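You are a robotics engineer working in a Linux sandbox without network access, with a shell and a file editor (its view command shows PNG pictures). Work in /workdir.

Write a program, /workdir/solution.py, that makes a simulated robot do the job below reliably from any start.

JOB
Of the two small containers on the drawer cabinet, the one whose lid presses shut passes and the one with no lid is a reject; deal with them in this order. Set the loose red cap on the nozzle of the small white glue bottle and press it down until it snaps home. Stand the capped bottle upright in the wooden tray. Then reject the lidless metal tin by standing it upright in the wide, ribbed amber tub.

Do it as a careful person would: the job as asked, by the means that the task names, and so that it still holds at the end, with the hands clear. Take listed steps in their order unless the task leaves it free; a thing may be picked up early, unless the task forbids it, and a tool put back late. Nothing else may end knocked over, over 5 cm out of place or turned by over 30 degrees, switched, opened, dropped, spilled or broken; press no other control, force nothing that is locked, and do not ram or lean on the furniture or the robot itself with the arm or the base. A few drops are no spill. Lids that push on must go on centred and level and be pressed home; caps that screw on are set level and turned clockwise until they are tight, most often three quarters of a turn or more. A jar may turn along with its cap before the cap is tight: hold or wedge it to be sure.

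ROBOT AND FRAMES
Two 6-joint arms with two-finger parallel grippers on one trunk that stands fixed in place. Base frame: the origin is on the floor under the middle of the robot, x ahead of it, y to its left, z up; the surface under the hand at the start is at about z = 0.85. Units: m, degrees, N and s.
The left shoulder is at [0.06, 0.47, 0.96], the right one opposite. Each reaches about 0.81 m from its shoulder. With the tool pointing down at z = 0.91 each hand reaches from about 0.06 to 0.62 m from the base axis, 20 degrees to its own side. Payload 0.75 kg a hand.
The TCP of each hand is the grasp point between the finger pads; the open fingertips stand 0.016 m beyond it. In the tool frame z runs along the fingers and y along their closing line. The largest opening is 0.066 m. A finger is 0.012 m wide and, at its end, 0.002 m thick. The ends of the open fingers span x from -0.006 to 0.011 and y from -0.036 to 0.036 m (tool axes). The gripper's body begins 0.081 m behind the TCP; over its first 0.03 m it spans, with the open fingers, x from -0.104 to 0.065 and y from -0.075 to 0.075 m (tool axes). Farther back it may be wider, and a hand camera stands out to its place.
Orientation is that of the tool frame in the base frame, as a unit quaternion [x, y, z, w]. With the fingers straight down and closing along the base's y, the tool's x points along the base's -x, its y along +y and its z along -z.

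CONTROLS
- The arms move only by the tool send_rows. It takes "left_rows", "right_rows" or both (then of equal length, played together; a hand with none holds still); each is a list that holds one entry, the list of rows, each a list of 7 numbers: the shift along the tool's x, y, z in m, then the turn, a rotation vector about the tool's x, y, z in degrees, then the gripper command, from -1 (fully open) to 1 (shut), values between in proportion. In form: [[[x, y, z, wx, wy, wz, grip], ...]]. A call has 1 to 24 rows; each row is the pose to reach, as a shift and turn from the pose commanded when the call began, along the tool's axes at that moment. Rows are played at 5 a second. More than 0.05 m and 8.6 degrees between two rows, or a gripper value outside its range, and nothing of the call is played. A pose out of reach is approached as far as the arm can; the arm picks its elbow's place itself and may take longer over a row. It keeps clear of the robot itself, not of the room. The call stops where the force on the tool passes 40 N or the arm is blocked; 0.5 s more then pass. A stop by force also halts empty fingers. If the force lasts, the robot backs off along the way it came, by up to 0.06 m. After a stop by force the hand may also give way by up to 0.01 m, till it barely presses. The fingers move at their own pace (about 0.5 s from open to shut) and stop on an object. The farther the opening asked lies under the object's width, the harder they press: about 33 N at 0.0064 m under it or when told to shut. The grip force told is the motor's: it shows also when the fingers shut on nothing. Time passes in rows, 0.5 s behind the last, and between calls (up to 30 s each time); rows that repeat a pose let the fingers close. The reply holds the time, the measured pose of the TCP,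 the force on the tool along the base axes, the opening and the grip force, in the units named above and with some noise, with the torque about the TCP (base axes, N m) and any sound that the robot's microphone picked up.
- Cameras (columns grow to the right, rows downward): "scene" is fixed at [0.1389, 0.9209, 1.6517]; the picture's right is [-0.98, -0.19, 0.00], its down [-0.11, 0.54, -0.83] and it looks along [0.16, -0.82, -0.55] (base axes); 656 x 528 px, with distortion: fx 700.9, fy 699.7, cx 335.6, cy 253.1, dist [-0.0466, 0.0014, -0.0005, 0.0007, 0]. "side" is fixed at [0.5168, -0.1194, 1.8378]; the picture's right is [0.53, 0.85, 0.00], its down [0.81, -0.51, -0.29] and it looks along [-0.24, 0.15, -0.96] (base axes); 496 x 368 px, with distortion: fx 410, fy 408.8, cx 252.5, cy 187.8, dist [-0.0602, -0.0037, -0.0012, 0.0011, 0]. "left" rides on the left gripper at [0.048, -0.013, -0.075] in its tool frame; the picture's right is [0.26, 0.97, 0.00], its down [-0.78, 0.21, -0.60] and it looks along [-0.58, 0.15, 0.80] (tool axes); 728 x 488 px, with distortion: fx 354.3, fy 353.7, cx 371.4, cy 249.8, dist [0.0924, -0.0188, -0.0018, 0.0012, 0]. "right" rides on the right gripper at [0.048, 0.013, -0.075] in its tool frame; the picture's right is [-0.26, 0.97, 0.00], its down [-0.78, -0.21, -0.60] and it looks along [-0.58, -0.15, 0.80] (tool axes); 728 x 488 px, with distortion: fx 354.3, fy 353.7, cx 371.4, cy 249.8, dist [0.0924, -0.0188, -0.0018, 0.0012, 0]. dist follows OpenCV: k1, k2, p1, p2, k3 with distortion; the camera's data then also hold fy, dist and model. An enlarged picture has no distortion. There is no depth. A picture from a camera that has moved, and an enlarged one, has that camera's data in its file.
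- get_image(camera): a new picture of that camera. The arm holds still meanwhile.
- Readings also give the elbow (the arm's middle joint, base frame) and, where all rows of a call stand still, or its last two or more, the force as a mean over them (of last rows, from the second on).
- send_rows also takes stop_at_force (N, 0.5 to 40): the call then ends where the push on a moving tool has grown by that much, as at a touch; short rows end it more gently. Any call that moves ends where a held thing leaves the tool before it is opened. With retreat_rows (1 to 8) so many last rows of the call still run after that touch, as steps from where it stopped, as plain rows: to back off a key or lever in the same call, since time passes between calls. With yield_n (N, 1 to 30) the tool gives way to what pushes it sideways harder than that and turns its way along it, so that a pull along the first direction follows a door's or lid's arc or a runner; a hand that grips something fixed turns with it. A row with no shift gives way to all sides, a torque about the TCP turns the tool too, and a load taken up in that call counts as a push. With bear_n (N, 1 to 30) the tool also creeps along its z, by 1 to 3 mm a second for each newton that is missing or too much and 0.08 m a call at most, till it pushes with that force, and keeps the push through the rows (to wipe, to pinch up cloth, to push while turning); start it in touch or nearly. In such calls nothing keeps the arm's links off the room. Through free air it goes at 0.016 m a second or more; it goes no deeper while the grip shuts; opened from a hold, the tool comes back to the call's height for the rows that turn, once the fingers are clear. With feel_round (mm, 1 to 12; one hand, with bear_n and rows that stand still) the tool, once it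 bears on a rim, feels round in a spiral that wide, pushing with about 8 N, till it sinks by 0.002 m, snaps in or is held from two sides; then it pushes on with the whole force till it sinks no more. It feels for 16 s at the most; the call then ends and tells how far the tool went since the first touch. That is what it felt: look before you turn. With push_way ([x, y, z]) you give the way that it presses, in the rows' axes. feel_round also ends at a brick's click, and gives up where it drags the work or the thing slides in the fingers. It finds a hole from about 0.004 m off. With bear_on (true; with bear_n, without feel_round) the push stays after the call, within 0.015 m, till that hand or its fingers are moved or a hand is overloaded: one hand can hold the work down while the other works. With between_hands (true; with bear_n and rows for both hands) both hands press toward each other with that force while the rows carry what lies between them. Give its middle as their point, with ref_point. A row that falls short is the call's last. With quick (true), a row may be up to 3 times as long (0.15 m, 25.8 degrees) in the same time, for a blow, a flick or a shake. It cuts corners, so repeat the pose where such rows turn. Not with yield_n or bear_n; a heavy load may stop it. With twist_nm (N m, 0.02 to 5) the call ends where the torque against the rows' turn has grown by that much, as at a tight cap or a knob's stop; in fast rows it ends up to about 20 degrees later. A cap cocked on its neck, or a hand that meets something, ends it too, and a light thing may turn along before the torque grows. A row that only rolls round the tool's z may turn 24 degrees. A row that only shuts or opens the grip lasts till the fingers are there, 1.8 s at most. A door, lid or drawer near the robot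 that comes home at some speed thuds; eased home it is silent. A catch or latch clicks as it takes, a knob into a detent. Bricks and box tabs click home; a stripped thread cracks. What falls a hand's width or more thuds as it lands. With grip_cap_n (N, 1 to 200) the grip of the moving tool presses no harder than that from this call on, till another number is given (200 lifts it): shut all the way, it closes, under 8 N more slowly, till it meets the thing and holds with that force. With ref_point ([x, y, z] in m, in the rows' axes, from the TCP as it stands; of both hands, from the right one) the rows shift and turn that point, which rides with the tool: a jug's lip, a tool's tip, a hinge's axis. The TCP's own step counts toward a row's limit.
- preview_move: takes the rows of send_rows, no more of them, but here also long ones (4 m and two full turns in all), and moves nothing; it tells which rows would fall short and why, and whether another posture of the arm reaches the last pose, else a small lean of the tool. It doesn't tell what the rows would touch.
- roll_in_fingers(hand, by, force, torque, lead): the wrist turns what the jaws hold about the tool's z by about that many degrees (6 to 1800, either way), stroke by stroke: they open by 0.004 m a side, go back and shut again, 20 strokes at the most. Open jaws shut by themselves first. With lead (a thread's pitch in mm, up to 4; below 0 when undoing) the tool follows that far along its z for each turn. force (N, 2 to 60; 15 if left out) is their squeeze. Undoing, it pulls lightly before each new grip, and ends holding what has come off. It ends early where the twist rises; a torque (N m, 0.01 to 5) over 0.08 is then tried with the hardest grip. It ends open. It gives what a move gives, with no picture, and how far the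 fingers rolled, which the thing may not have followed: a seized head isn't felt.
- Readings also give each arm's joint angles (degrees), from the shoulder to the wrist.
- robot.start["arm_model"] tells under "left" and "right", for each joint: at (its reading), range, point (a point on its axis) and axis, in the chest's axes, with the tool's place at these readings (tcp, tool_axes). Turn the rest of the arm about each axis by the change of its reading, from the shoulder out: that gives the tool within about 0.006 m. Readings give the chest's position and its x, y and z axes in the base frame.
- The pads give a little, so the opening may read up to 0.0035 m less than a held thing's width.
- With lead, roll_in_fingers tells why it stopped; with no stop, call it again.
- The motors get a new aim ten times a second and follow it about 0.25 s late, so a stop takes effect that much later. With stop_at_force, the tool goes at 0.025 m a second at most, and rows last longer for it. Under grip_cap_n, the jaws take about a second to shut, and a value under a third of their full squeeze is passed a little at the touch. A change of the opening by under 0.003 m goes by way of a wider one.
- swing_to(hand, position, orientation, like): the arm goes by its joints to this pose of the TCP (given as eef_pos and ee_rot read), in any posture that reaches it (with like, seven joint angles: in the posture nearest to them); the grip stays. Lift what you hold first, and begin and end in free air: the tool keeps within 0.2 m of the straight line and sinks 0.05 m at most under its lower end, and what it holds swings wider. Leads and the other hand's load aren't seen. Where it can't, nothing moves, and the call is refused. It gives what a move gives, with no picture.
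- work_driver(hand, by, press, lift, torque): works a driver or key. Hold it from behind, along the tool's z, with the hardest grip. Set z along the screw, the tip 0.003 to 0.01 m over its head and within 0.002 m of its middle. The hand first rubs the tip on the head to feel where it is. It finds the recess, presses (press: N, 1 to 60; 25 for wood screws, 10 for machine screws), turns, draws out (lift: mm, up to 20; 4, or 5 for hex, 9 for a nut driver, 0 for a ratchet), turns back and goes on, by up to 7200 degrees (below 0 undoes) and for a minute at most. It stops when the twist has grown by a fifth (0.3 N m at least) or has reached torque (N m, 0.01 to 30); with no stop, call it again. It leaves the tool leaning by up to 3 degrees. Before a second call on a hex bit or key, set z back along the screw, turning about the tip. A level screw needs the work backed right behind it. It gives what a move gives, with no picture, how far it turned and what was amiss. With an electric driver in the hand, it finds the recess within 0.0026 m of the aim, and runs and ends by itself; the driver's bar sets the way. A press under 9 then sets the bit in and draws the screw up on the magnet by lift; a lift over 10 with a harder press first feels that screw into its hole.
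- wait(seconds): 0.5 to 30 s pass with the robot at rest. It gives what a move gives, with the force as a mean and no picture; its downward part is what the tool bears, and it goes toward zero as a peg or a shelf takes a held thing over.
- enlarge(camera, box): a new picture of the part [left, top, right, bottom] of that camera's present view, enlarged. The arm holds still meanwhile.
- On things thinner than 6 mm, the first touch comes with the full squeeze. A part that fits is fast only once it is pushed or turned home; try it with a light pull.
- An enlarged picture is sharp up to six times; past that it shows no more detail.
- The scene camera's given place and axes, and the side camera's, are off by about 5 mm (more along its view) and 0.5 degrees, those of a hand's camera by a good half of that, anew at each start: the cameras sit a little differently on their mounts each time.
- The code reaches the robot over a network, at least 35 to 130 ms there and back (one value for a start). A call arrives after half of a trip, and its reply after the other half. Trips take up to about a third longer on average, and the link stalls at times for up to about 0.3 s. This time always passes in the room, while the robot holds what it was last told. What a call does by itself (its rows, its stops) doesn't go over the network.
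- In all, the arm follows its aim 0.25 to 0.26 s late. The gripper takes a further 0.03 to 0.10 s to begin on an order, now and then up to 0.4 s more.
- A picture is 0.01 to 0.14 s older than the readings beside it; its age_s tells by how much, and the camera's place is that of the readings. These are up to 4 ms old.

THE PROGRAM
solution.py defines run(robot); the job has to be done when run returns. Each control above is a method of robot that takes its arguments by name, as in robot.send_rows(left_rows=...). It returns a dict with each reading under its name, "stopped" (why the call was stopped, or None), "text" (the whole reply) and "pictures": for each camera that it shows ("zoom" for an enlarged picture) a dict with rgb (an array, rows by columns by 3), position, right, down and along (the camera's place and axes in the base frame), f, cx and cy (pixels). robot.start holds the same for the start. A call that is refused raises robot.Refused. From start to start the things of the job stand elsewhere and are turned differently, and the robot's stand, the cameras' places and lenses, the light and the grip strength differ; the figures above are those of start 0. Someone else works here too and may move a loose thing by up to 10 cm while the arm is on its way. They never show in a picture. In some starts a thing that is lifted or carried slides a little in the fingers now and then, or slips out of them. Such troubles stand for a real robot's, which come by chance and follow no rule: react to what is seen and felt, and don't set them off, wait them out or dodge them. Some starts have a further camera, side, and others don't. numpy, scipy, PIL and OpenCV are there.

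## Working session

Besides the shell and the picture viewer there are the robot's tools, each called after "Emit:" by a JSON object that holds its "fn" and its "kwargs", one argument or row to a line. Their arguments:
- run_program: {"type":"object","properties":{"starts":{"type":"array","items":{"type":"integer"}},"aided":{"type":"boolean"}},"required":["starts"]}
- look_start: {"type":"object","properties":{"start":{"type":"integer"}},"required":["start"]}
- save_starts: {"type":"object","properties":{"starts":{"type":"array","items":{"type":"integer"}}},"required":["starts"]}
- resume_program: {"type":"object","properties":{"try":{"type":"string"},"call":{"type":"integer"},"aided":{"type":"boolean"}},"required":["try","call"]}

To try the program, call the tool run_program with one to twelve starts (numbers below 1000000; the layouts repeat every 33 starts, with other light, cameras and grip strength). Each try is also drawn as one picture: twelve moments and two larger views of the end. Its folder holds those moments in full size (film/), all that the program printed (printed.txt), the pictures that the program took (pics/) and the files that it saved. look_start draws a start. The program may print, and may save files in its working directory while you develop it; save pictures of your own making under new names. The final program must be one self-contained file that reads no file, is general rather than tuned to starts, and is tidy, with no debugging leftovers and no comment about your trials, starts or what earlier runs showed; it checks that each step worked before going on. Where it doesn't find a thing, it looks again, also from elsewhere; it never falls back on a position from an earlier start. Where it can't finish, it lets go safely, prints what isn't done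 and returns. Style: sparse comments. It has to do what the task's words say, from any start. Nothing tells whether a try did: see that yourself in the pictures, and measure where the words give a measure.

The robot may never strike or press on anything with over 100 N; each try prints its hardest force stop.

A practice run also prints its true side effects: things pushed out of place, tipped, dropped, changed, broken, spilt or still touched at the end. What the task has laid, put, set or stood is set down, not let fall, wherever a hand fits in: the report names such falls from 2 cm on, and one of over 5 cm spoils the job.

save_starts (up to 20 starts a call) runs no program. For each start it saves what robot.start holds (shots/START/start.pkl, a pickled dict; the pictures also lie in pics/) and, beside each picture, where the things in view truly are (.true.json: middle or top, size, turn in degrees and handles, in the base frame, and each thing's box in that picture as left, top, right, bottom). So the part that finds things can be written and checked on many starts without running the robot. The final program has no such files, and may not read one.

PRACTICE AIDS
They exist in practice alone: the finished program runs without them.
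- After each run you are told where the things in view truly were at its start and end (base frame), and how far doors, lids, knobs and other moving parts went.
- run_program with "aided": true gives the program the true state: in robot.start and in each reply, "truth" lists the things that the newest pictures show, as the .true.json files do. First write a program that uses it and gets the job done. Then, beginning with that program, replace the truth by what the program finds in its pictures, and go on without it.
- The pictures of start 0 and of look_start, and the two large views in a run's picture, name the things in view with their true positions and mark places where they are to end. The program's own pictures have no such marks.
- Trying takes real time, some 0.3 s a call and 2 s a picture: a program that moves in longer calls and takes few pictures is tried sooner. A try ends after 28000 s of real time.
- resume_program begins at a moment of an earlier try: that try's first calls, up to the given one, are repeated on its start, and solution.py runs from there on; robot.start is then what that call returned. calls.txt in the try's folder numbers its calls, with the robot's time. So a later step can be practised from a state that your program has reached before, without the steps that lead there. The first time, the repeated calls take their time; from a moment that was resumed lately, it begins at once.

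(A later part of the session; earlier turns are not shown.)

```bash
cd /workdir && cat src/a_geom.py src/b_shapes.py src/c_view.py
```

```text
"""Cap the glue bottle, stand it in the tray, then stand the open tin in the tub."""
from functools import lru_cache

import cv2
import numpy as np
from scipy.ndimage import maximum_filter
from scipy.spatial.transform import Rotation

MM = 1e-3
TABLE = 0.85
UP = np.array([0.0, 0.0, 1.0])
SIDE = {"left": -1, "right": 1}


class Trouble(Exception):
    """A step has gone wrong."""


class Stopped(Trouble):
    """The robot ended a move early."""


# ---------------------------------------------------------------- geometry

def unit(v):
    return v / np.maximum(np.linalg.norm(v, axis=-1, keepdims=True), 1e-12)


def turn(vector):
    return Rotation.from_rotvec(vector).as_matrix()


def rotvec(R):
    return Rotation.from_matrix(R).as_rotvec()


def rot_y(a):
    c, s = np.cos(a), np.sin(a)
    return np.array([[c, 0, s], [0, 1, 0], [-s, 0, c]])


def rot_z(a):
    c, s = np.cos(a), np.sin(a)
    return np.array([[c, -s, 0], [s, c, 0], [0, 0, 1]])


def angle(a, b):
    return np.degrees(np.arccos(np.clip(unit(a) @ unit(b), -1, 1)))


def align(a, b):
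    """The smallest rotation that takes direction a to direction b."""
    return turn(unit(np.cross(a, b)) * np.radians(angle(a, b)))


def pointing(yaw, tilt):
    """Tool axes with a level closing line, leaning from straight down toward yaw (degrees)."""
    return rot_z(np.radians(yaw)) @ rot_y(np.radians(180 - tilt))


class Pose:
    def __init__(self, p, R=None):
        self.p = np.array(p, float)
        self.R = np.eye(3) if R is None else R

    def __mul__(self, other):
        return Pose(self.p + self.R @ other.p, self.R @ other.R)

    def __call__(self, points):
        return self.p + np.asarray(points, float) @ self.R.T

    def inv(self):
        return Pose(-self.R.T @ self.p, self.R.T)

    def shifted(self, shift):
        return Pose(self.p + shift, self.R)

    def turned(self, R, about):
        return Pose(about + R @ (self.p - about), R @ self.R)

    def toward(self, other, t):
        return Pose(self.p + t * (other.p - self.p), turn(t * rotvec(other.R @ self.R.T)) @ self.R)

    def gap(self, other):
        return np.linalg.norm(other.p - self.p), np.degrees(np.linalg.norm(rotvec(other.R @ self.R.T)))

    @property
    def axis(self):
        return self.R[:, 2]


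# ---------------------------------------------------------------- the robot's shape

UPPER_ARM, FOREARM, WRIST_TO_TCP = np.array([0.05955, 0, 0.3]), 0.3, 0.1997
JOINT_LOW = np.array([-170, -95, 6, -170, -100, -170])
JOINT_HIGH = np.array([170, 68, 170, 170, 120, 170])
FULL_OPEN, REACH = 0.066, 0.588


def shoulder(hand):
    return np.array([0.06, -0.47 * SIDE[hand], 0.96])


def forward(hand, joints):
    """Tool pose, elbow and wrist for six joint angles."""
    q, s = np.radians(joints), SIDE[hand]
    R = rot_z(s * q[0]) @ rot_y(q[1])
    elbow = shoulder(hand) + R @ UPPER_ARM
    R = R @ rot_y(q[2])
    wrist = elbow + FOREARM * R[:, 2]
    R = R @ rot_z(s * q[3]) @ rot_y(q[4]) @ rot_z(s * q[5])
    return Pose(wrist + WRIST_TO_TCP * R[:, 2], R), elbow, wrist


def inverse(hand, tool, near=None):
    """Elbow-up joint angles for a tool pose, or None beyond reach."""
    s, upper = SIDE[hand], np.linalg.norm(UPPER_ARM)
    w = tool.p - WRIST_TO_TCP * tool.axis - shoulder(hand)
    d = np.linalg.norm(w)
    if not 0.1 < d < upper + FOREARM - 1e-4:
        return None
    waist, line = np.arctan2(w[1], w[0]), np.arctan2(np.hypot(w[0], w[1]), w[2])
    lift = line - np.arccos((upper ** 2 + d * d - FOREARM ** 2) / (2 * upper * d))
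    lift -= np.arctan2(UPPER_ARM[0], UPPER_ARM[2])
    fore = line + np.arccos((FOREARM ** 2 + d * d - upper ** 2) / (2 * FOREARM * d))
    M = (rot_z(waist) @ rot_y(fore)).T @ tool.R
    options = [np.degrees([s * waist, lift, fore - lift, s * np.arctan2(k * M[1, 2], k * M[0, 2]),
                           k * np.arccos(np.clip(M[2, 2], -1, 1)), s * np.arctan2(k * M[2, 1], -k * M[2, 0])])
               for k in (1, -1)]
    return options[0] if near is None else min(options, key=lambda q: np.abs(q - near).sum())


def jacobian(hand, joints, point):
    """How a point that rides with the tool shifts (m) and turns (rad) for a degree of each joint."""
    tool, elbow, wrist = forward(hand, joints)
    s, across = SIDE[hand], rot_z(SIDE[hand] * np.radians(joints[0]))[:, 1]
    pitch = tool.R @ rot_z(-s * np.radians(joints[5]))[:, 1]
    axes = np.radians([s * UP, across, across, s * unit(wrist - elbow), pitch, s * tool.axis])
    return np.c_[np.cross(axes, point - np.array([shoulder(hand)] * 2 + [elbow] + [wrist] * 3)), axes].T


def stretch(hand, tool):
    return np.linalg.norm(tool.p - WRIST_TO_TCP * tool.axis - shoulder(hand))


def within_reach(hand, tool, pivot):
    """The pose, leaned about the pivot as far as it takes to bring the wrist within reach."""
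    for _ in range(4):
        wrist = tool.p - WRIST_TO_TCP * tool.axis
        lever = np.cross(wrist - pivot, unit(shoulder(hand) - wrist))
        excess = max(stretch(hand, tool) - REACH, 0)
        tool = tool.turned(turn(unit(lever) * min(excess / max(np.linalg.norm(lever), 0.02), 0.2)), pivot)
    return tool


def block(x, y, z):
    return np.array([[a, b, c] for a in x for b in y for c in z], float)


def hand_parts(hand, opening):
    """Eight corners for each convex part of the hand, fingers first, in the tool frame."""
    half, eye = opening / MM / 2, 13 * SIDE[hand]
    parts = []
    for s in (-1, 1):
        tip = block((-2.6, 7.8), (s * half, s * (half + 2.4)), (16,))
        root = block((-25.5, 24), (s * (half + 5), s * (half + 30)), (-50,))
        parts.append(np.stack([tip, root], 1).reshape(8, 3))
    parts += [block((-27, 32), (s * (half + 5), s * (half + 28)), (-50, -75)) for s in (-1, 1)]
    parts += [block((-20, 30), (-77, 77), (-75, -105)), block((25, 67), (eye - 11, eye + 11), (-74, -98)),
              block((-36, 28), (-27, 27), (-105, -140)), block((-32, 32), (-32, 32), (-140, -230)),
              block((-113, -36), (-27, 27), (-106, -148))]
    return np.array(parts) * MM


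@lru_cache(maxsize=None)
def hand_points(hand, opening):
    """Points that cover the fingers, and points that cover the rest of the hand."""
    points = []
    for k, part in enumerate(hand_parts(hand, opening)):
        c = part.reshape(2, 2, 2, 3)
        spans = [np.ptp(c, axis=i).max() for i in range(3)]
        t = [np.linspace(0, 1, int(span / (0.009 if k < 2 else 0.016)) + 2) for span in spans]
        w = [np.c_[1 - u, u] for u in t]
        grid = np.einsum("ai,bj,ck,ijkx->abcx", *w, c)
        skin = np.ones(grid.shape[:3], bool)
        skin[1:-1, 1:-1, 1:-1] = False
        points.append(grid[skin])
    return np.vstack(points[:2]), np.vstack(points[2:])


def arm_balls(hand, joints):
    """Centres and radii of balls that cover the arm up to the wrist."""
    _, elbow, wrist = forward(hand, joints)
    t = np.linspace(0, 1, 11)[:, None]
    centres = np.vstack([shoulder(hand) + t * (elbow - shoulder(hand)), elbow + t * (wrist - elbow)])
    return centres, np.r_[np.full(9, 0.05), np.full(4, 0.07), np.full(9, 0.045)]


# ---------------------------------------------------------------- the things' shapes

class Round:
    """A solid of revolution about z, standing on z = 0, in mm: profile and hollow are (r, z); rings are
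    (r, z, rounding), where a rounded rim faces up (+) or down (-) and shows only in outline."""

    def __init__(self, name, error, profile, rings, hollow=None):
        self.name, self.error = name, error * MM
        self.bore, self.floor = np.array(hollow or (0, 0)) * MM
        self.profile = np.array(profile, float) * MM
        self.rings = np.array(rings, float) * MM
        self.radius, self.height = self.profile.max(0)
        length = np.r_[0, np.cumsum(np.linalg.norm(np.diff(self.profile, axis=0), axis=1))]
        at = (np.arange(48) + 0.5) / 48 * length[-1]
        line = lambda s: np.c_[np.interp(s, length, self.profile[:, 0]), np.interp(s, length, self.profile[:, 1])]
        slope = unit(line(at + 0.2 * MM) - line(at - 0.2 * MM))
        self.side, self.side_normal = line(at), np.c_[slope[:, 1], -slope[:, 0]]

    def width_at(self, z):
        return np.interp(z, self.profile[:, 1], self.profile[:, 0])

    def margin(self, point):
        """How far a point (own frame) lies within the hollow's wall."""
        return self.bore - np.hypot(point[0], point[1])

    def distance(self, points):
        """Roughly how far points (own frame) lie outside the solid; negative inside."""
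        r, z = np.hypot(points[..., 0], points[..., 1]), points[..., 2]
        out, over = r - self.width_at(z), np.maximum(z - self.height, -z)
        solid = np.where((out > 0) & (over > 0), np.hypot(out, over), np.maximum(out, over))
        if not self.bore:
            return solid
        inside = np.minimum(np.hypot(self.bore - r, np.maximum(over, 0)), z - self.floor)
        return np.where((r < self.bore) & (z > self.floor), inside, solid)

    def edges(self, eye):
        """Points on the outline and the rims as seen from eye, each with the normal of its plane of sight."""
        d, bearing = np.hypot(eye[0], eye[1]) + 1e-9, np.arctan2(eye[1], eye[0])
        (r, z), (nr, nz) = self.side.T, self.side_normal.T
        cos = (nr * r - nz * (eye[2] - z)) / (np.maximum(nr, 1e-6) * d)
        ok = np.abs(cos) < 0.98
        points, normals = [], []
        for s in (-1, 1):
            a = bearing + s * np.arccos(cos[ok])
            points.append(np.c_[r[ok] * np.cos(a), r[ok] * np.sin(a), z[ok]])
            normals.append(np.c_[nr[ok] * np.cos(a), nr[ok] * np.sin(a), nz[ok]])
        for radius, height, rounding in self.rings:
            a = np.linspace(0, 2 * np.pi, int(np.clip(48 * radius / self.radius, 12, 48)), endpoint=False)
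            ring = np.c_[radius * np.cos(a), radius * np.sin(a), np.full(len(a), height)]
            normal = unit(np.cross(np.c_[-np.sin(a), np.cos(a), 0 * a], ring - eye))
            normal *= np.sign((normal * ring)[:, :2].sum(1, keepdims=True) + 1e-12)
            ok = normal[:, 2] * rounding >= 0
            points.append((ring + abs(rounding) * normal)[ok])
            normals.append(normal[ok])
        return np.vstack(points), np.vstack(normals)

    def hull(self):
        a = np.linspace(0, 2 * np.pi, 16, endpoint=False)
        z = np.linspace(0, self.height, int(self.height / 0.015) + 2)
        r = self.width_at(z)[:, None]
        return np.stack([r * np.cos(a), r * np.sin(a), z[:, None] + 0 * a], -1).reshape(-1, 3)


class Tray:
    name, half, height, wall, floor = "tray", np.array([0.085, 0.105]), 0.05, 0.009, 0.008
    radius, error = 0.135, 1.5 * MM

    def margin(self, point):
        return (self.half - self.wall - np.abs(point[:2])).min()

    def distance(self, points):
        side, z = np.abs(points[..., :2]) - self.half, points[..., 2]
        out = np.where(side.max(-1) > 0, np.linalg.norm(np.maximum(side, 0), axis=-1), side.max(-1))
        off, over = np.maximum(out, -out - self.wall), z - self.height
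        walls = np.where((off > 0) & (over > 0), np.hypot(off, over), np.maximum(off, over))
        return np.minimum(walls, np.maximum(out, z - self.floor))

    def edges(self, eye):
        """The outlines of the rounded rims, and the feet of the walls that face the eye."""
        points, normals = [], []
        for out in np.vstack([np.eye(3)[:2], -np.eye(3)[:2]]):
            along = np.cross(UP, out)
            foot = (out + np.linspace(-0.9, 0.9, 20)[:, None] * along) * np.r_[self.half, 0]
            rim = foot - self.wall / 2 * out + (self.height - self.wall / 2) * UP
            lines = [(rim, -self.wall / 2), (rim, self.wall / 2)] + [(foot, 0)] * int((eye - foot[0]) @ out > 0)
            for line, rounding in lines:
                normal = unit(np.cross(along, line - eye))
                ok = rounding * normal[:, 2] >= 0
                points.append((line + rounding * normal)[ok])
                normals.append(normal[ok])
        return np.vstack(points), np.vstack(normals)

    def hull(self):
        return block((-self.half[0], 0, self.half[0]), (-self.half[1], 0, self.half[1]), (0, self.height))


class Fingers:
    """The edges by which a hand's camera sees its own fingertips, in the tool frame."""
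    radius, height = 0.03, 0.0
    CORNERS = np.array([[-18.2, 4.3, -29], [-2.4, 0, 16], [7.4, 0, 16], [7.4, 2.4, 16], [16.6, 21.4, -29]]) * MM

    def __init__(self, opening):
        t = np.linspace(0.08, 0.92, 12)[:, None]
        points, ways, outward = [], [], []
        for s in (-1, 1):
            corners = (self.CORNERS + [0, opening / 2, 0]) * [1, s, 1]
            for i, out in ((0, [-1, -s, 0]), (1, [0, -s, 1]), (3, [1, 0, 1])):
                points.append(corners[i] + t * (corners[i + 1] - corners[i]))
                ways.append(np.tile(corners[i + 1] - corners[i], (12, 1)))
                outward.append(np.tile(out, (12, 1)))
        self.points, self.ways, self.outward = np.vstack(points), np.vstack(ways), np.vstack(outward)

    def distance(self, points):
        return np.ones(points.shape[:-1])

    def edges(self, eye):
        normals = unit(np.cross(self.ways, self.points - eye))
        return self.points, normals * np.sign((normals * self.outward).sum(1, keepdims=True))


FLASK = [(16.67, 4), (16.67, 43.5), (15.57, 48), (14.15, 54), (11.65, 59), (9.4, 63), (6.88, 68.3), (6.47, 75.4), (2.95, 79.9)]
LABEL = [(12.2, 4.5, -4.5), (16.67, 7.85, 0), (16.67, 39.6, 0)]
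CAP = Round("cap", 0.08, [(5.92, 0), (5.92, 24.2)], [(5.7, 0.22, -0.22), (5.42, 23.7, 0.5)])
BOTTLE = Round("bottle", 0.2, FLASK + [(1.35, 104)], LABEL + [(1.35, 104, 0)])
CAPPED = Round("bottle", 0.3, FLASK + [(2.75, 82.9), (5.92, 83), (5.92, 107.2)], LABEL + [(5.7, 83.2, -0.22), (5.42, 106.7, 0.5)])
TIN = Round("tin", 0.35, [(31.76, 2), (31.76, 100)], [(29.8, 2, -2), (30.8, 100, 0)])
TUB = Round("tub", 1.0, [(92, 3), (91.5, 39), (90.2, 76), (87.7, 113), (85, 115)],
            [(90, 3, -2), (91.5, 41, 0), (90.2, 77.7, 0), (87.7, 113.3, 0), (75.7, 113.3, 0)], (75, 12))
TRAY = Tray()
SEAT = 0.083
BENCH, BENCH_HALF = np.array([0.55, -0.06, TABLE]), np.array([0.26, 0.3])


# ---------------------------------------------------------------- pictures

class View:
    """An undistorted picture with its camera pose (x right, y down, z along)."""

    def __init__(self, picture, wood=None):
        rgb = picture["rgb"]
        self.f, self.centre = picture["f"], np.array([picture["cx"], picture["cy"]])
        self.size = np.array(rgb.shape[1::-1])
        self.open = np.ones(rgb.shape[:2], np.uint8)
        self.raw = np.array([[self.f, 0, self.centre[0]], [0, picture.get("fy", self.f), self.centre[1]], [0, 0, 1]])
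        self.dist = np.array(picture.get("dist", np.zeros(5)), float)
        if self.dist.any():
            K = self.raw.copy()
            K[1, 1] = self.f
            maps = cv2.initUndistortRectifyMap(self.raw, self.dist, None, K, tuple(self.size), cv2.CV_32FC1)
            rgb = cv2.remap(rgb, *maps, cv2.INTER_CUBIC, borderMode=cv2.BORDER_REPLICATE)
            self.open = cv2.remap(self.open, *maps, cv2.INTER_NEAREST)
        self.rgb, self.frame = rgb, self.open
        u, _, v = np.linalg.svd(np.c_[picture["right"], picture["down"], picture["along"]])
        self.pose = Pose(picture["position"], u @ v)
        self.plain = cv2.GaussianBlur(rgb.astype(np.float32), (0, 0), 0.7)
        log = np.log(self.plain + 8)
        self.colour = np.dstack([log[..., 0] - log[..., 1], log[..., 2] - log[..., 1], log[..., 1]])
        self.wood = self.wood_colour() if wood is None else wood

    def wood_colour(self):
        """Median colour of the bench top, against which all other colours are judged."""
        pixels = self.project(block(np.arange(0.3, 0.72, 0.004), np.arange(-0.4, 0.3, 0.004), (TABLE,)))
        c = self.sample(self.colour, pixels[self.sees(pixels)])
        c = c[(c[:, 2] > 4.3) & (c[:, 0] > 0.0) & (c[:, 0] < 0.3) & (c[:, 1] < -0.08) & (c[:, 1] > -0.45)]
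        if len(c) < 100:
            return np.array([0.13, -0.21, 4.95])
        counts, a, b = np.histogram2d(c[:, 0], c[:, 1], 37, [(0, 0.37), (-0.45, -0.08)])
        i, j = np.unravel_index(cv2.GaussianBlur(counts, (0, 0), 1.5).argmax(), counts.shape)
        return np.median(c[np.hypot(c[:, 0] - a[i], c[:, 1] - b[j]) < 0.05], axis=0)

    def project(self, points):
        c = (points - self.pose.p) @ self.pose.R
        depth = c[..., 2:]
        return np.where(depth > 0.004, self.f * c[..., :2] / np.maximum(depth, 0.004) + self.centre, -1e4)

    def sample(self, image, pixels):
        flat = pixels.reshape(-1, 2).astype(np.float32)
        flat = np.pad(flat, ((0, -len(flat) % 512 or 512), (0, 0))).reshape(-1, 512, 2)
        out = cv2.remap(image, flat, None, cv2.INTER_LINEAR, borderMode=cv2.BORDER_REPLICATE)
        return out.reshape(-1, *image.shape[2:])[:pixels.size // 2].reshape(*pixels.shape[:-1], *image.shape[2:])

    def sees(self, pixels):
        inside = ((pixels > 2) & (pixels < self.size - 3)).all(-1)
        at = np.clip(np.rint(pixels).astype(int), 0, self.size - 1)
        return inside & (self.open[at[..., 1], at[..., 0]] > 0)

    def hide(self, corners, margin):
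        """Mask the convex body with these corners, grown by margin metres."""
        depth = (corners - self.pose.p) @ self.pose.axis
        front, back = corners[depth > 0.006], corners[depth <= 0.006]
        if not len(front):
            return
        da, db = depth[depth > 0.006][:, None], depth[depth <= 0.006][None]
        cut = front[:, None] + (back[None] - front[:, None]) * ((da - 0.005) / (da - db))[..., None]
        pixels = np.clip(self.project(np.vstack([front, cut.reshape(-1, 3)])), -2e4, 2e4)
        hull = cv2.convexHull(np.rint(pixels).astype(np.int32))
        self.open = cv2.fillConvexPoly(self.open.copy(), hull, 0)
        cv2.polylines(self.open, [hull], True, 0, int(np.clip(2 * margin * self.f / depth.max(), 1, 200)))

    def box_round(self, points):
        """The box in the camera's own picture that holds these points."""
        c = (points - self.pose.p) @ self.pose.R
        c[:, :2] = np.clip(c[:, :2] / np.maximum(c[:, 2:], 0.01), -1.2, 1.2)
        c[:, 2] = 1
        pixels = cv2.projectPoints(c, np.zeros(3), np.zeros(3), self.raw, self.dist)[0][:, 0]
        low, high = pixels.min(0), pixels.max(0)
        half = np.minimum(np.maximum((high - low) / 2, self.size / 13), self.size / 2)
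        middle = np.clip((low + high) / 2, half, self.size - half)
        return [int(v) for v in (*np.ceil(middle - half), *np.floor(middle + half))]

    def find_edges(self, pixels, normals, reach):
        """Offset along each normal of the likeliest colour edge within reach pixels, and its strength."""
        step = max(0.5, reach / 14)
        n = int(np.ceil(reach / step)) + 2
        across = np.arange(-n, n + 1) * step
        along = np.array([-2, -1, 0, 1, 2]) * min(max(0.8, step), 2.0)
        tangents = normals[:, ::-1] * [1, -1]
        at = (pixels[:, None, None] + across[None, :, None, None] * normals[:, None, None]
              + along[None, None, :, None] * tangents[:, None, None])
        strip = self.sample(self.colour, at).mean(2) * [2.5, 2.5, 1]
        k = 1 if step >= 0.9 else 2
        padded = np.pad(strip, ((0, 0), (k, k), (0, 0)), "edge")
        jump = np.linalg.norm(padded[:, 2 * k:] - padded[:, :-2 * k], axis=2)
        left, mid, right = jump[:, :-2], jump[:, 1:-1], jump[:, 2:]
        merit = np.where((mid >= left) & (mid >= right), np.minimum(mid, 0.5), 0)
        best = (merit * np.exp(-0.5 * (across[1:-1] / (0.75 * reach)) ** 2)).argmax(1)
        i = np.arange(len(pixels))
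        l, m, r = left[i, best], mid[i, best], right[i, best]
        offset = across[1:-1][best] + step * np.clip(0.5 * (l - r) / np.minimum(l - 2 * m + r, -1e-9), -1, 1)
        if step < 0.9:
            offset = offset + self.steepest(pixels + offset[:, None] * normals, normals, tangents)
        return offset, merit[i, best]

    def steepest(self, pixels, normals, tangents):
        """How far from these edge points the plain picture changes most; its logarithm leans to the dark side."""
        across = np.arange(-5, 6) * 0.5
        at = (pixels[:, None, None] + across[None, :, None, None] * normals[:, None, None]
              + np.arange(-2, 3)[None, None, :, None] * 0.8 * tangents[:, None, None])
        strip = self.sample(self.plain, at).mean(2)
        strip = 2 * strip - strip.mean(2, keepdims=True) * 1.2
        change = np.diff(strip, axis=1)
        slope = np.maximum((change * change[:, 3:7].sum(1, keepdims=True)).sum(2), 0)
        weight = np.maximum(slope - 0.5 * slope[:, 2:8].max(1, keepdims=True), 0) + 1e-6
        return weight @ (across[1:] - 0.25) / weight.sum(1)


def hidden(points, eye, things):
    """Which points lie behind one of the (shape, pose) things as seen from eye."""
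    out = np.zeros(len(points), bool)
    ways = unit(eye - points)
    for shape, pose in things:
        middle = pose([0, 0, shape.height / 2])
        span = np.hypot(shape.radius, shape.height / 2)
        far = ((middle - points) * ways).sum(1)[:, None] + np.linspace(-span, span, 48)
        way = pose.inv()(points[:, None] + far[..., None] * ways[:, None])
        out |= ((shape.distance(way) < -0.02 * shape.radius) & (far > 0.05 * span)).any(1)
    return out


def outline(view, shape, pose, others):
    """Visible model edges: points, their pixels and their normals in the picture."""
    points, normals = shape.edges(pose.inv()(view.pose.p))
    points, normals = pose(points), unit((normals @ pose.R.T @ view.pose.R)[:, :2])
    pixels = view.project(points)
    own = ~hidden(points, view.pose.p, [(shape, pose)])
    keep = own & view.sees(pixels) & ~hidden(points, view.pose.p, others)
    return points[keep], pixels[keep], normals[keep], keep.sum() / max(own.sum(), 1)


class Fit:
    """A fitted pose; support is the share of the visible edges that the picture bears out.
    The edges alone would move it on by pull, with the covariance scatter."""

    def __init__(self, pose, support=0.0, seen=0.0, pull=None, scatter=None):
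        self.pose, self.support, self.seen, self.pull, self.scatter = pose, support, seen, pull, scatter
        self.colour, self.guess = 0.0, pose

    @property
    def merit(self):
        return self.support * ramp(self.colour, 0, 0.6) * ramp(self.seen, 0.1, 0.6)


def freedom(shift, lean):
    """The covariance of a pose that may be off by shift metres and lean degrees."""
    return np.diag(np.r_[np.broadcast_to(shift, 3), np.radians(np.broadcast_to(lean, 3))] ** 2)


def refine(view, shape, pose, doubt, slack, others=()):
    """Fit a pose, whose covariance is doubt, to the picture's edges from slack metres off."""
    pivot, prior = np.array([0, 0, shape.height / 2]), np.linalg.inv(doubt)
    first, scale = pose, view.f / max((pose(pivot) - view.pose.p) @ view.pose.axis, 0.02)
    fine = float(np.clip(0.3 * MM * scale, 1.2, 3.0))
    for reach in np.r_[np.geomspace(max(slack * scale, 2 * fine), 2 * fine, 6), 2 * fine, 1.5 * fine]:
        points, pixels, normals, seen = outline(view, shape, pose, others)
        if len(points) < 12:
            return Fit(first)
        offset, strength = view.find_edges(pixels, normals, reach)
        c, centre = (points - view.pose.p) @ view.pose.R, pose(pivot)
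        slope = view.f / c[:, 2:] * np.c_[normals, -(normals * c[:, :2]).sum(1) / c[:, 2]] @ view.pose.R.T
        J = np.c_[slope, np.cross(points - centre, slope)]
        done = np.r_[centre - first(pivot), rotvec(pose.R @ first.R.T)]
        trust, step = np.clip((strength - 0.02) / 0.12, 0, 1), np.zeros(6)
        for width in (1.5, 1.0, 0.7, 0.5):
            w = trust * np.maximum(1 - ((offset - J @ step) / (width * reach)) ** 2, 0) ** 2 / (0.4 * reach) ** 2
            step = np.linalg.solve((J.T * w) @ J + prior, J.T @ (w * offset) - prior @ done)
        pose = pose.turned(turn(step[3:]), centre).shifted(step[:3])
    rest = offset - J @ step
    support = ((np.abs(rest) < 0.7 * fine) * ramp(strength, 0.02, 0.08)).mean()
    scatter = np.linalg.inv((J.T * w) @ J + np.linalg.inv(freedom(0.1, 40)))
    return Fit(pose, support, seen, scatter @ J.T @ (w * rest), scatter)
```

```bash
cd /workdir && cat src/d_search.py src/e_bodies.py src/f_arm.py
```

```text
def ramp(x, low, high):
    return np.clip((x - low) / (high - low), 0, 1)


def likeness(view, shape):
    """How much each pixel has the colour of this thing."""
    red, blue, light = np.moveaxis(view.colour - view.wood.astype(np.float32), 2, 0)
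    grey = 0.87 * blue - 0.5 * red
    if shape is CAP:
        return ramp(red + 0.8 * blue, 0.12, 0.35) * ramp(red, 0.1, 0.25)
    if shape in (BOTTLE, CAPPED):
        return ramp(grey, 0.05, 0.15) * ramp(light, -0.8, -0.45)
    if shape is TIN:
        return ramp(grey, 0.02, 0.1) * (0.4 + 0.6 * ramp(-light, 0.1, 0.5))
    if shape is TUB:
        return ramp(red - blue, 0.1, 0.22) * (0.3 + 0.7 * np.maximum(ramp(-light, 0.2, 0.5), ramp(-blue - red, 0.03, 0.12)))
    return ramp(red, 0.04, 0.09) * ramp(blue + 1.6 * red, -0.06, 0.02) * ramp(light, -1.0, -0.6)


def colour_scores(view, shape, like, places, R, least=0.6):
    """For each place of the thing: its colour inside the outline less its colour just outside."""
    if shape is TRAY:
        inner = block(np.linspace(-0.07, 0.07, 4), np.linspace(-0.09, 0.09, 5), (0.02, 0.045))
        rim = np.linspace(-1, 1, 5)
        outer = np.vstack([block(rim * 0.07, (-0.135, 0.135), (0.025,)), block((-0.115, 0.115), rim * 0.09, (0.025,))])
        inner, outer = places[:, None] + inner @ R.T, places[:, None] + outer @ R.T
    else:
        sight = unit(places + R[:, 2] * shape.height / 2 - view.pose.p)
        u = unit(np.cross(R[:, 2], sight))
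        v, w = np.cross(sight, u), np.cross(R[:, 2], u)
        spots = lambda a: places[:, None] + a[:, :1] * u[:, None] + a[:, 1:2] * w[:, None] + a[:, 2:] * R[:, 2]
        r, h = shape.radius, shape.height
        ring = np.c_[np.cos(np.arange(12) * np.pi / 6), np.sin(np.arange(12) * np.pi / 6), np.zeros(12)]
        if shape is TIN and R[2, 2] > 0.7:
            inner, outer = spots(np.vstack([0.8 * r * ring, 0.4 * r * ring[::2]]) + h * UP), spots(1.3 * r * ring + h * UP)
        else:
            z = np.linspace(0.42, 0.74, 5) * h if shape in (BOTTLE, CAPPED) else np.linspace(0.12, 0.9, 5) * h
            inner = spots(np.vstack([0.7 * shape.width_at(t) * ring[::2] + t * UP for t in z]))
            gap = 0.15 * r + 0.002 + 1.5 * np.linalg.norm(places.mean(0) - view.pose.p) / view.f
            ends = (r * np.abs(sight @ R[:, 2]) + gap)[:, None] * v
            outer = np.concatenate([spots(block((-r - gap, r + gap), (0,), z)), (places - ends)[:, None],
                                    (places + h * R[:, 2] + ends)[:, None]], axis=1)
    means = []
    for points, share in ((inner, least), (outer, 0.4)):
        pixels = view.project(points)
        seen = view.sees(pixels)
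        means.append((view.sample(like, pixels) * seen).sum(1) / np.maximum(seen.sum(1), share * seen.shape[1]))
    return means[0] - 0.7 * means[1]


def search(view, shape, middle, spread, attitudes, doubt, others, plane=np.eye(3)[:2], judge=lambda fit: fit.merit):
    """Best fit of the thing with its middle within spread of a point of the plane; attitudes are its possible axes."""
    like = likeness(view, shape)
    step = min(max(0.22 * shape.radius, 0.002), 0.012)
    a, b = (np.arange(-s, s + step / 2, step) for s in np.broadcast_to(spread, 2))
    grid = (middle + a[:, None, None] * plane[0] + b[None, :, None] * plane[1]).reshape(-1, 3)
    if shape is CAP:
        near = view.sample(cv2.dilate(like, np.ones((9, 9))), view.project(grid)) > 0.3
    else:
        near = np.ones(len(grid), bool)
    guesses = []
    for R in attitudes:
        places, score = grid - R[:, 2] * shape.height / 2, np.zeros(len(grid))
        if near.any():
            score[near] = colour_scores(view, shape, like, places[near], R)
        smooth = cv2.GaussianBlur(score.reshape(len(a), len(b)), (0, 0), 0.8)
        peaks = np.flatnonzero((smooth == maximum_filter(smooth, 7)).ravel() & (score > 0.2))
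        guesses += [(score[k], Pose(places[k], R)) for k in peaks]

    def fitted(pose, slack):
        fit = refine(view, shape, pose, doubt, slack * shape.radius + 0.002, others)
        fit.colour = colour_scores(view, shape, like, fit.pose.p[None], fit.pose.R)[0]
        fit.guess = Pose(fit.pose(shape.height / 2 * UP) - pose.axis * shape.height / 2, pose.R)
        return fit

    guesses = sorted(guesses, key=lambda guess: -guess[0])[:4 + len(attitudes) // 3]
    best = max((fitted(pose, slack) for _, pose in guesses for slack in (0.2, 0.07)), key=judge, default=Fit(None))
    if 0.3 < best.support < 0.85:
        hops = [0.17 * shape.radius * (np.cos(a) * plane[0] + np.sin(a) * plane[1]) for a in np.arange(8) * np.pi / 4]
        best = max([best] + [fitted(best.guess.shifted(hop), 0.07) for hop in hops], key=judge)
    return best


def find_bench(view):
    """The middle of the cabinet's top: wood within its edges, and something else just beyond them."""
    step = 0.005
    xs, ys = np.arange(0.1, 1.0, step), np.arange(-0.7, 0.6, step)
    grid = block(xs, ys, (TABLE,)).reshape(len(xs), len(ys), 3)
    pixels = view.project(grid)
    off = np.linalg.norm((view.sample(view.colour, pixels) - view.wood) / [0.06, 0.08, 0.4], axis=2)
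    wood = (1 - 2 * ramp(off, 0.6, 1.2)) * view.sees(pixels)
    within = lambda grown: cv2.boxFilter(wood, -1, [int(n) | 1 for n in 2 * (BENCH_HALF + grown)[::-1] / step],
                                         normalize=False, borderType=cv2.BORDER_CONSTANT)
    score = 2.1 * within(0) - within(0.02) - within(-0.02)
    return grid.reshape(-1, 3)[np.where(np.abs(grid - BENCH).max(2) < 0.15, score, -np.inf).argmax()]


def find_fingers(view, tool, opening):
    """Where the camera sees its own open fingers, which are dark against whatever lies behind them."""
    fingers = Fingers(opening)
    points, normals = fingers.edges(tool.inv()(view.pose.p))
    normals = unit((normals @ tool.R.T @ view.pose.R)[:, :2])
    shifts = block(*[np.arange(-11, 11.1, 1) * MM] * 3)
    pixels = view.project(tool(points)[None] + shifts[:, None])
    light = view.colour[..., 2]
    step = np.clip(view.sample(light, pixels + 3 * normals) - view.sample(light, pixels - 3 * normals), -0.1, 0.5)
    shift = shifts[((step * view.sees(pixels)).mean(1) - 150 * (shifts ** 2).sum(1)).argmax()]
    return refine(view, fingers, tool.shifted(shift), freedom(0.004, 0.3), 0.0012)


# ---------------------------------------------------------------- what is where

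class Body:
    """A camera or a thing, placed in the room or riding with an arm; slot is its place in the filter's state."""

    def __init__(self, slot, local=None, arm=None, pivot=(0, 0, 0)):
        self.slot, self.local, self.arm, self.pivot = slot, local, arm, np.array(pivot, float)

    @property
    def pose(self):
        return self.arm.tool * self.local if self.arm else self.local

    @property
    def middle(self):
        return self.pose(self.pivot)

    def motion(self, point):
        """How a point of this body shifts and turns with the filter's state."""
        M, R = np.zeros((6, STATE)), self.arm.tool.R if self.arm else np.eye(3)
        M[:, self.slot] = np.block([[R, np.cross(R.T, point - self.middle).T], [0 * R, R]])
        if self.arm:
            M += self.arm.motion(point)
        return M

    def correct(self, step):
        self.local = self.local.turned(turn(step[3:]), self.local(self.pivot)).shifted(step[:3])


class Thing(Body):
    def __init__(self, slot, shape):
        super().__init__(slot)
        self.last, self.fallen = None, False
        self.reshape(shape)

    def reshape(self, shape):
        self.shape, self.pivot = shape, shape.height / 2 * UP

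    @property
    def play(self):
        """The covariance of a slide in the fingers or a push along the bench."""
        return freedom(0.004, 8) if self.arm else freedom([0.005, 0.005, 0], [0, 0, 5])

    @property
    def upright(self):
        return angle(self.pose.axis, UP) < 12


class Camera(Body):
    def __init__(self, slot, name, picture, arm):
        self.name, self.lens = name, View(picture)
        super().__init__(slot, arm.tool.inv() * self.lens.pose if arm else self.lens.pose, arm)
        self.told, self.calibrated = self.local, False


STATE = 72
SLOTS = [slice(0, 9), slice(9, 18)] + [slice(k, k + 6) for k in range(18, STATE, 6)]


class Filter:
    """A Kalman filter over the arms' errors, the cameras' mounts and the things' poses."""

    def __init__(self):
        self.spread = np.zeros((STATE, STATE))

    def reset(self, slot, doubt):
        self.spread[slot], self.spread[:, slot] = 0, 0
        self.loosen(slot, doubt)

    def loosen(self, slot, doubt):
        self.spread[slot, slot] += doubt

    def redefine(self, slot, H):
        """Let the slot's state be this function of the old state."""
        T = np.eye(STATE)
        T[slot] = H
        self.spread = self.doubt(T)

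    def doubt(self, H):
        return H @ self.spread @ H.T

    def update(self, H, miss, noise):
        gain = np.linalg.solve(self.doubt(H) + noise, H @ self.spread).T
        keep = np.eye(STATE) - gain @ H
        self.spread = keep @ self.spread @ keep.T + gain @ noise @ gain.T
        return gain @ miss


def measurement(view, thing, fit):
    """The fitted pose less the expected one, and the covariance of the fit."""
    shape, pose = thing.shape, thing.pose
    sight = fit.pose(thing.pivot) - view.pose.p
    far, sight = np.linalg.norm(sight), unit(sight)
    error = np.hypot(shape.error, 0.45 * far / view.f) / max(fit.support, 0.3)
    noise = 4 * fit.scatter
    noise[:3, :3] += (error + 0.0004 * far) ** 2 * np.eye(3)
    noise[:3, :3] += (far * error / max(shape.radius, 0.3 * shape.height) / max(fit.seen, 0.1)) ** 2 * np.outer(sight, sight)
    slant = error / max(shape.height, shape.radius) * (2.5 if shape is CAP else 1)
    noise[3:, 3:] += (2.5 * slant / max(fit.seen, 0.1)) ** 2 * (np.eye(3) - np.outer(sight, sight))
    noise[3:, 3:] += (1.5 * slant) ** 2 / max(fit.seen, 0.1) * np.outer(sight, sight)
    if shape is TRAY:
        lean = rotvec(fit.pose.R @ pose.R.T)
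    else:
        lean = rotvec(align(pose.axis, fit.pose.axis))
        noise[3:, 3:] += 100 * np.outer(pose.axis, pose.axis)
    return np.r_[fit.pose(thing.pivot) - thing.middle, lean] + fit.pull, noise


# ---------------------------------------------------------------- moving an arm

class Arm:
    """Moves in true poses: the read joints plus offsets, then shifted. Each joint is led by its friction."""
    ERROR = np.diag([1.0, 0.7, 0.8, 3.0, 2.0, 4.0, 0.004, 0.004, 0.004]) ** 2
    STIFFNESS = np.array([0.9, 2.6, 3.5, 0.18, 0.65, 0.18])
    PLAY = np.array([0.05, 0.06, 0.09, 0.2, 0.12, 0.25])

    def __init__(self, rig, hand, slot):
        self.rig, self.hand, self.slot = rig, hand, slot
        self.offsets, self.shift, self.trim = np.zeros(6), np.zeros(3), np.zeros((2, 6))
        self.joints, self.command, self.grip = None, None, -1.0

    @property
    def tool(self):
        return forward(self.hand, self.joints + self.offsets)[0].shifted(self.shift)

    @property
    def middle(self):
        return self.tool.p

    def motion(self, point):
        M = np.zeros((6, STATE))
        M[:, self.slot] = np.c_[jacobian(self.hand, self.joints + self.offsets, point - self.shift), np.eye(6, 3)]
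        return M

    def correct(self, step):
        self.offsets, self.shift = self.offsets + step[:6], self.shift + step[6:]

    def read(self, reply):
        joints, place = np.delete(reply[self.hand + "_joint angles"], 2), np.array(reply[self.hand + "_eef_pos"])
        J = jacobian(self.hand, joints, place)[:3]
        self.moved_to(joints + J.T @ np.linalg.solve(J @ J.T + 4e-6 * np.eye(3), place - forward(self.hand, joints)[0].p))
        self.opening, self.squeeze = reply[self.hand + "_gripper_width"], reply[self.hand + "_finger_force"]
        self.force = np.array(reply.get(self.hand + "_mean force", reply[self.hand + "_force"]))

    def moved_to(self, joints):
        if self.joints is not None:
            way = np.abs(joints - self.joints)
            turning = (0.008 * way + 0.004 * way.max() + 0.08 * ramp(way, 0.15, 1.0)) * [0.6, 0.8, 0.8, 1.6, 1.4, 2.0]
            shifting = np.full(3, (0.04 * way.max() + 0.3 * ramp(way.max(), 0.15, 3.0)) * MM)
            self.rig.filter.loosen(self.slot, np.diag(np.r_[turning, shifting]) ** 2)
        self.joints = joints

    def joints_for(self, tool):
        joints = inverse(self.hand, tool.shifted(-self.shift))
        if joints is None:
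            raise Trouble("a pose is out of reach")
        return joints - self.offsets

    def lead(self, joints, way):
        """How far the command must run ahead of each joint that moves this way (-1 to 1; 0 holds it)."""
        out = np.linalg.norm((forward(self.hand, joints)[2] - shoulder(self.hand))[:2])
        low = np.array([-0.08, -0.08 - 5.2 * out, -0.78, -0.2, -0.38, -0.22])
        high = np.array([0.1, -0.18, 0.02, 0.2, 0.25, 0.25])
        return (high + low) / 2 + self.trim[0] + way * ((high - low) / 2 + self.trim[1])

    def send(self, commands, **options):
        """Play joint commands as rows; says why the last call stopped, if it did."""
        poses = [self.command]
        for joints in commands:
            last, pose = poses[-1], forward(self.hand, joints)[0]
            shift, rotation = last.gap(pose)
            n = int(max(shift / 0.045, rotation / 8)) + 1
            poses += [last.toward(pose, k / n) for k in range(1, n)] + [pose]
        for first in range(1, len(poses), 24):
            chunk = poses[first:first + 24]
            steps = [self.command.inv() * pose for pose in chunk]
            rows = [[*step.p.tolist(), *np.degrees(rotvec(step.R)).tolist(), self.grip] for step in steps]
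            reply = self.rig.call("send_rows", **{self.hand + "_rows": [rows]}, **options)
            self.command = chunk[-1]
            if reply["stopped"]:
                return reply["stopped"]

    def anchor(self):
        """Make the commanded pose known again; the hand must be in free air."""
        self.command = forward(self.hand, self.joints + self.lead(self.joints, 0))[0]
        self.rig.call("swing_to", hand=self.hand, position=self.command.p.tolist(),
                      orientation=Rotation.from_matrix(self.command.R).as_quat().tolist())

    def follow(self, path, pace, learn=False, push=np.zeros(3)):
        """Ease along a path of true poses at about pace metres a row, and come to rest at its end, pushing thus."""
        track = np.vstack([self.joints] + [self.joints_for(tool) for tool in path])
        poses = [forward(self.hand, joints)[0] for joints in track]
        steps = [max(shift, rotation * 0.004) for shift, rotation in map(Pose.gap, poses, poses[1:])]
        along = np.r_[0, np.cumsum(np.maximum(steps, 1e-7))]
        n = int(np.ceil(along[-1] / pace)) + 1
        at = lambda s: np.array([np.interp(s * along[-1], along, track[:, j]) for j in range(6)]).T
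        t = np.arange(n + 1) / n
        s = t * t * (3 - 2 * t)
        rows, ways = at(s), np.clip((at(s + 0.02) - at(s - 0.02)) / 0.04 / self.PLAY, -1, 1)
        ways[0] *= 0.7
        bend = np.degrees(push @ self.motion(path[-1].p)[:3, self.slot][:, :6]) / self.STIFFNESS
        commands = [joints + self.lead(joints, way) + bend for joints, way in zip(rows, ways)]
        stopped = self.send(commands + commands[-1:] * 2 + [rows[-1] + self.lead(rows[-1], 0) + bend])
        if stopped:
            self.anchor()
            raise Stopped(stopped)
        if learn:
            short = np.clip(rows[-1] - self.joints, -0.4, 0.4)
            self.trim = np.clip(self.trim + [0.45 * short, 0.12 * short * ways[-1]], [[-0.9], [-0.06]], [[0.9], [0.3]])

    def nudge(self, point, shift, learn=True):
        """Shift a point that rides with the tool a little, by the three big joints alone, which do it most finely."""
        R = rot_z(np.radians(bearing(self.hand, point)))
        shift = R @ np.where(np.abs(shift @ R) > [0.0004, 0.0004, 0.0015], shift @ R, 0)
        step = np.r_[np.linalg.solve(self.motion(point)[:3, self.slot][:, :3], shift), 0, 0, 0]
        self.follow([forward(self.hand, self.joints + self.offsets + step)[0].shifted(self.shift)], 0.004, learn)

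    def set_opening(self, opening, **options):
        self.grip = float(np.clip(1 - 2 * opening / FULL_OPEN, -1, 1))
        self.rig.call("send_rows", **{self.hand + "_rows": [[[0.0] * 6 + [self.grip]] * 3]}, **options)


def straight(start, goal):
    shift, rotation = start.gap(goal)
    n = int(max(shift / 0.012, rotation / 4)) + 1
    return [start.toward(goal, (k + 1) / n) for k in range(n)]
```

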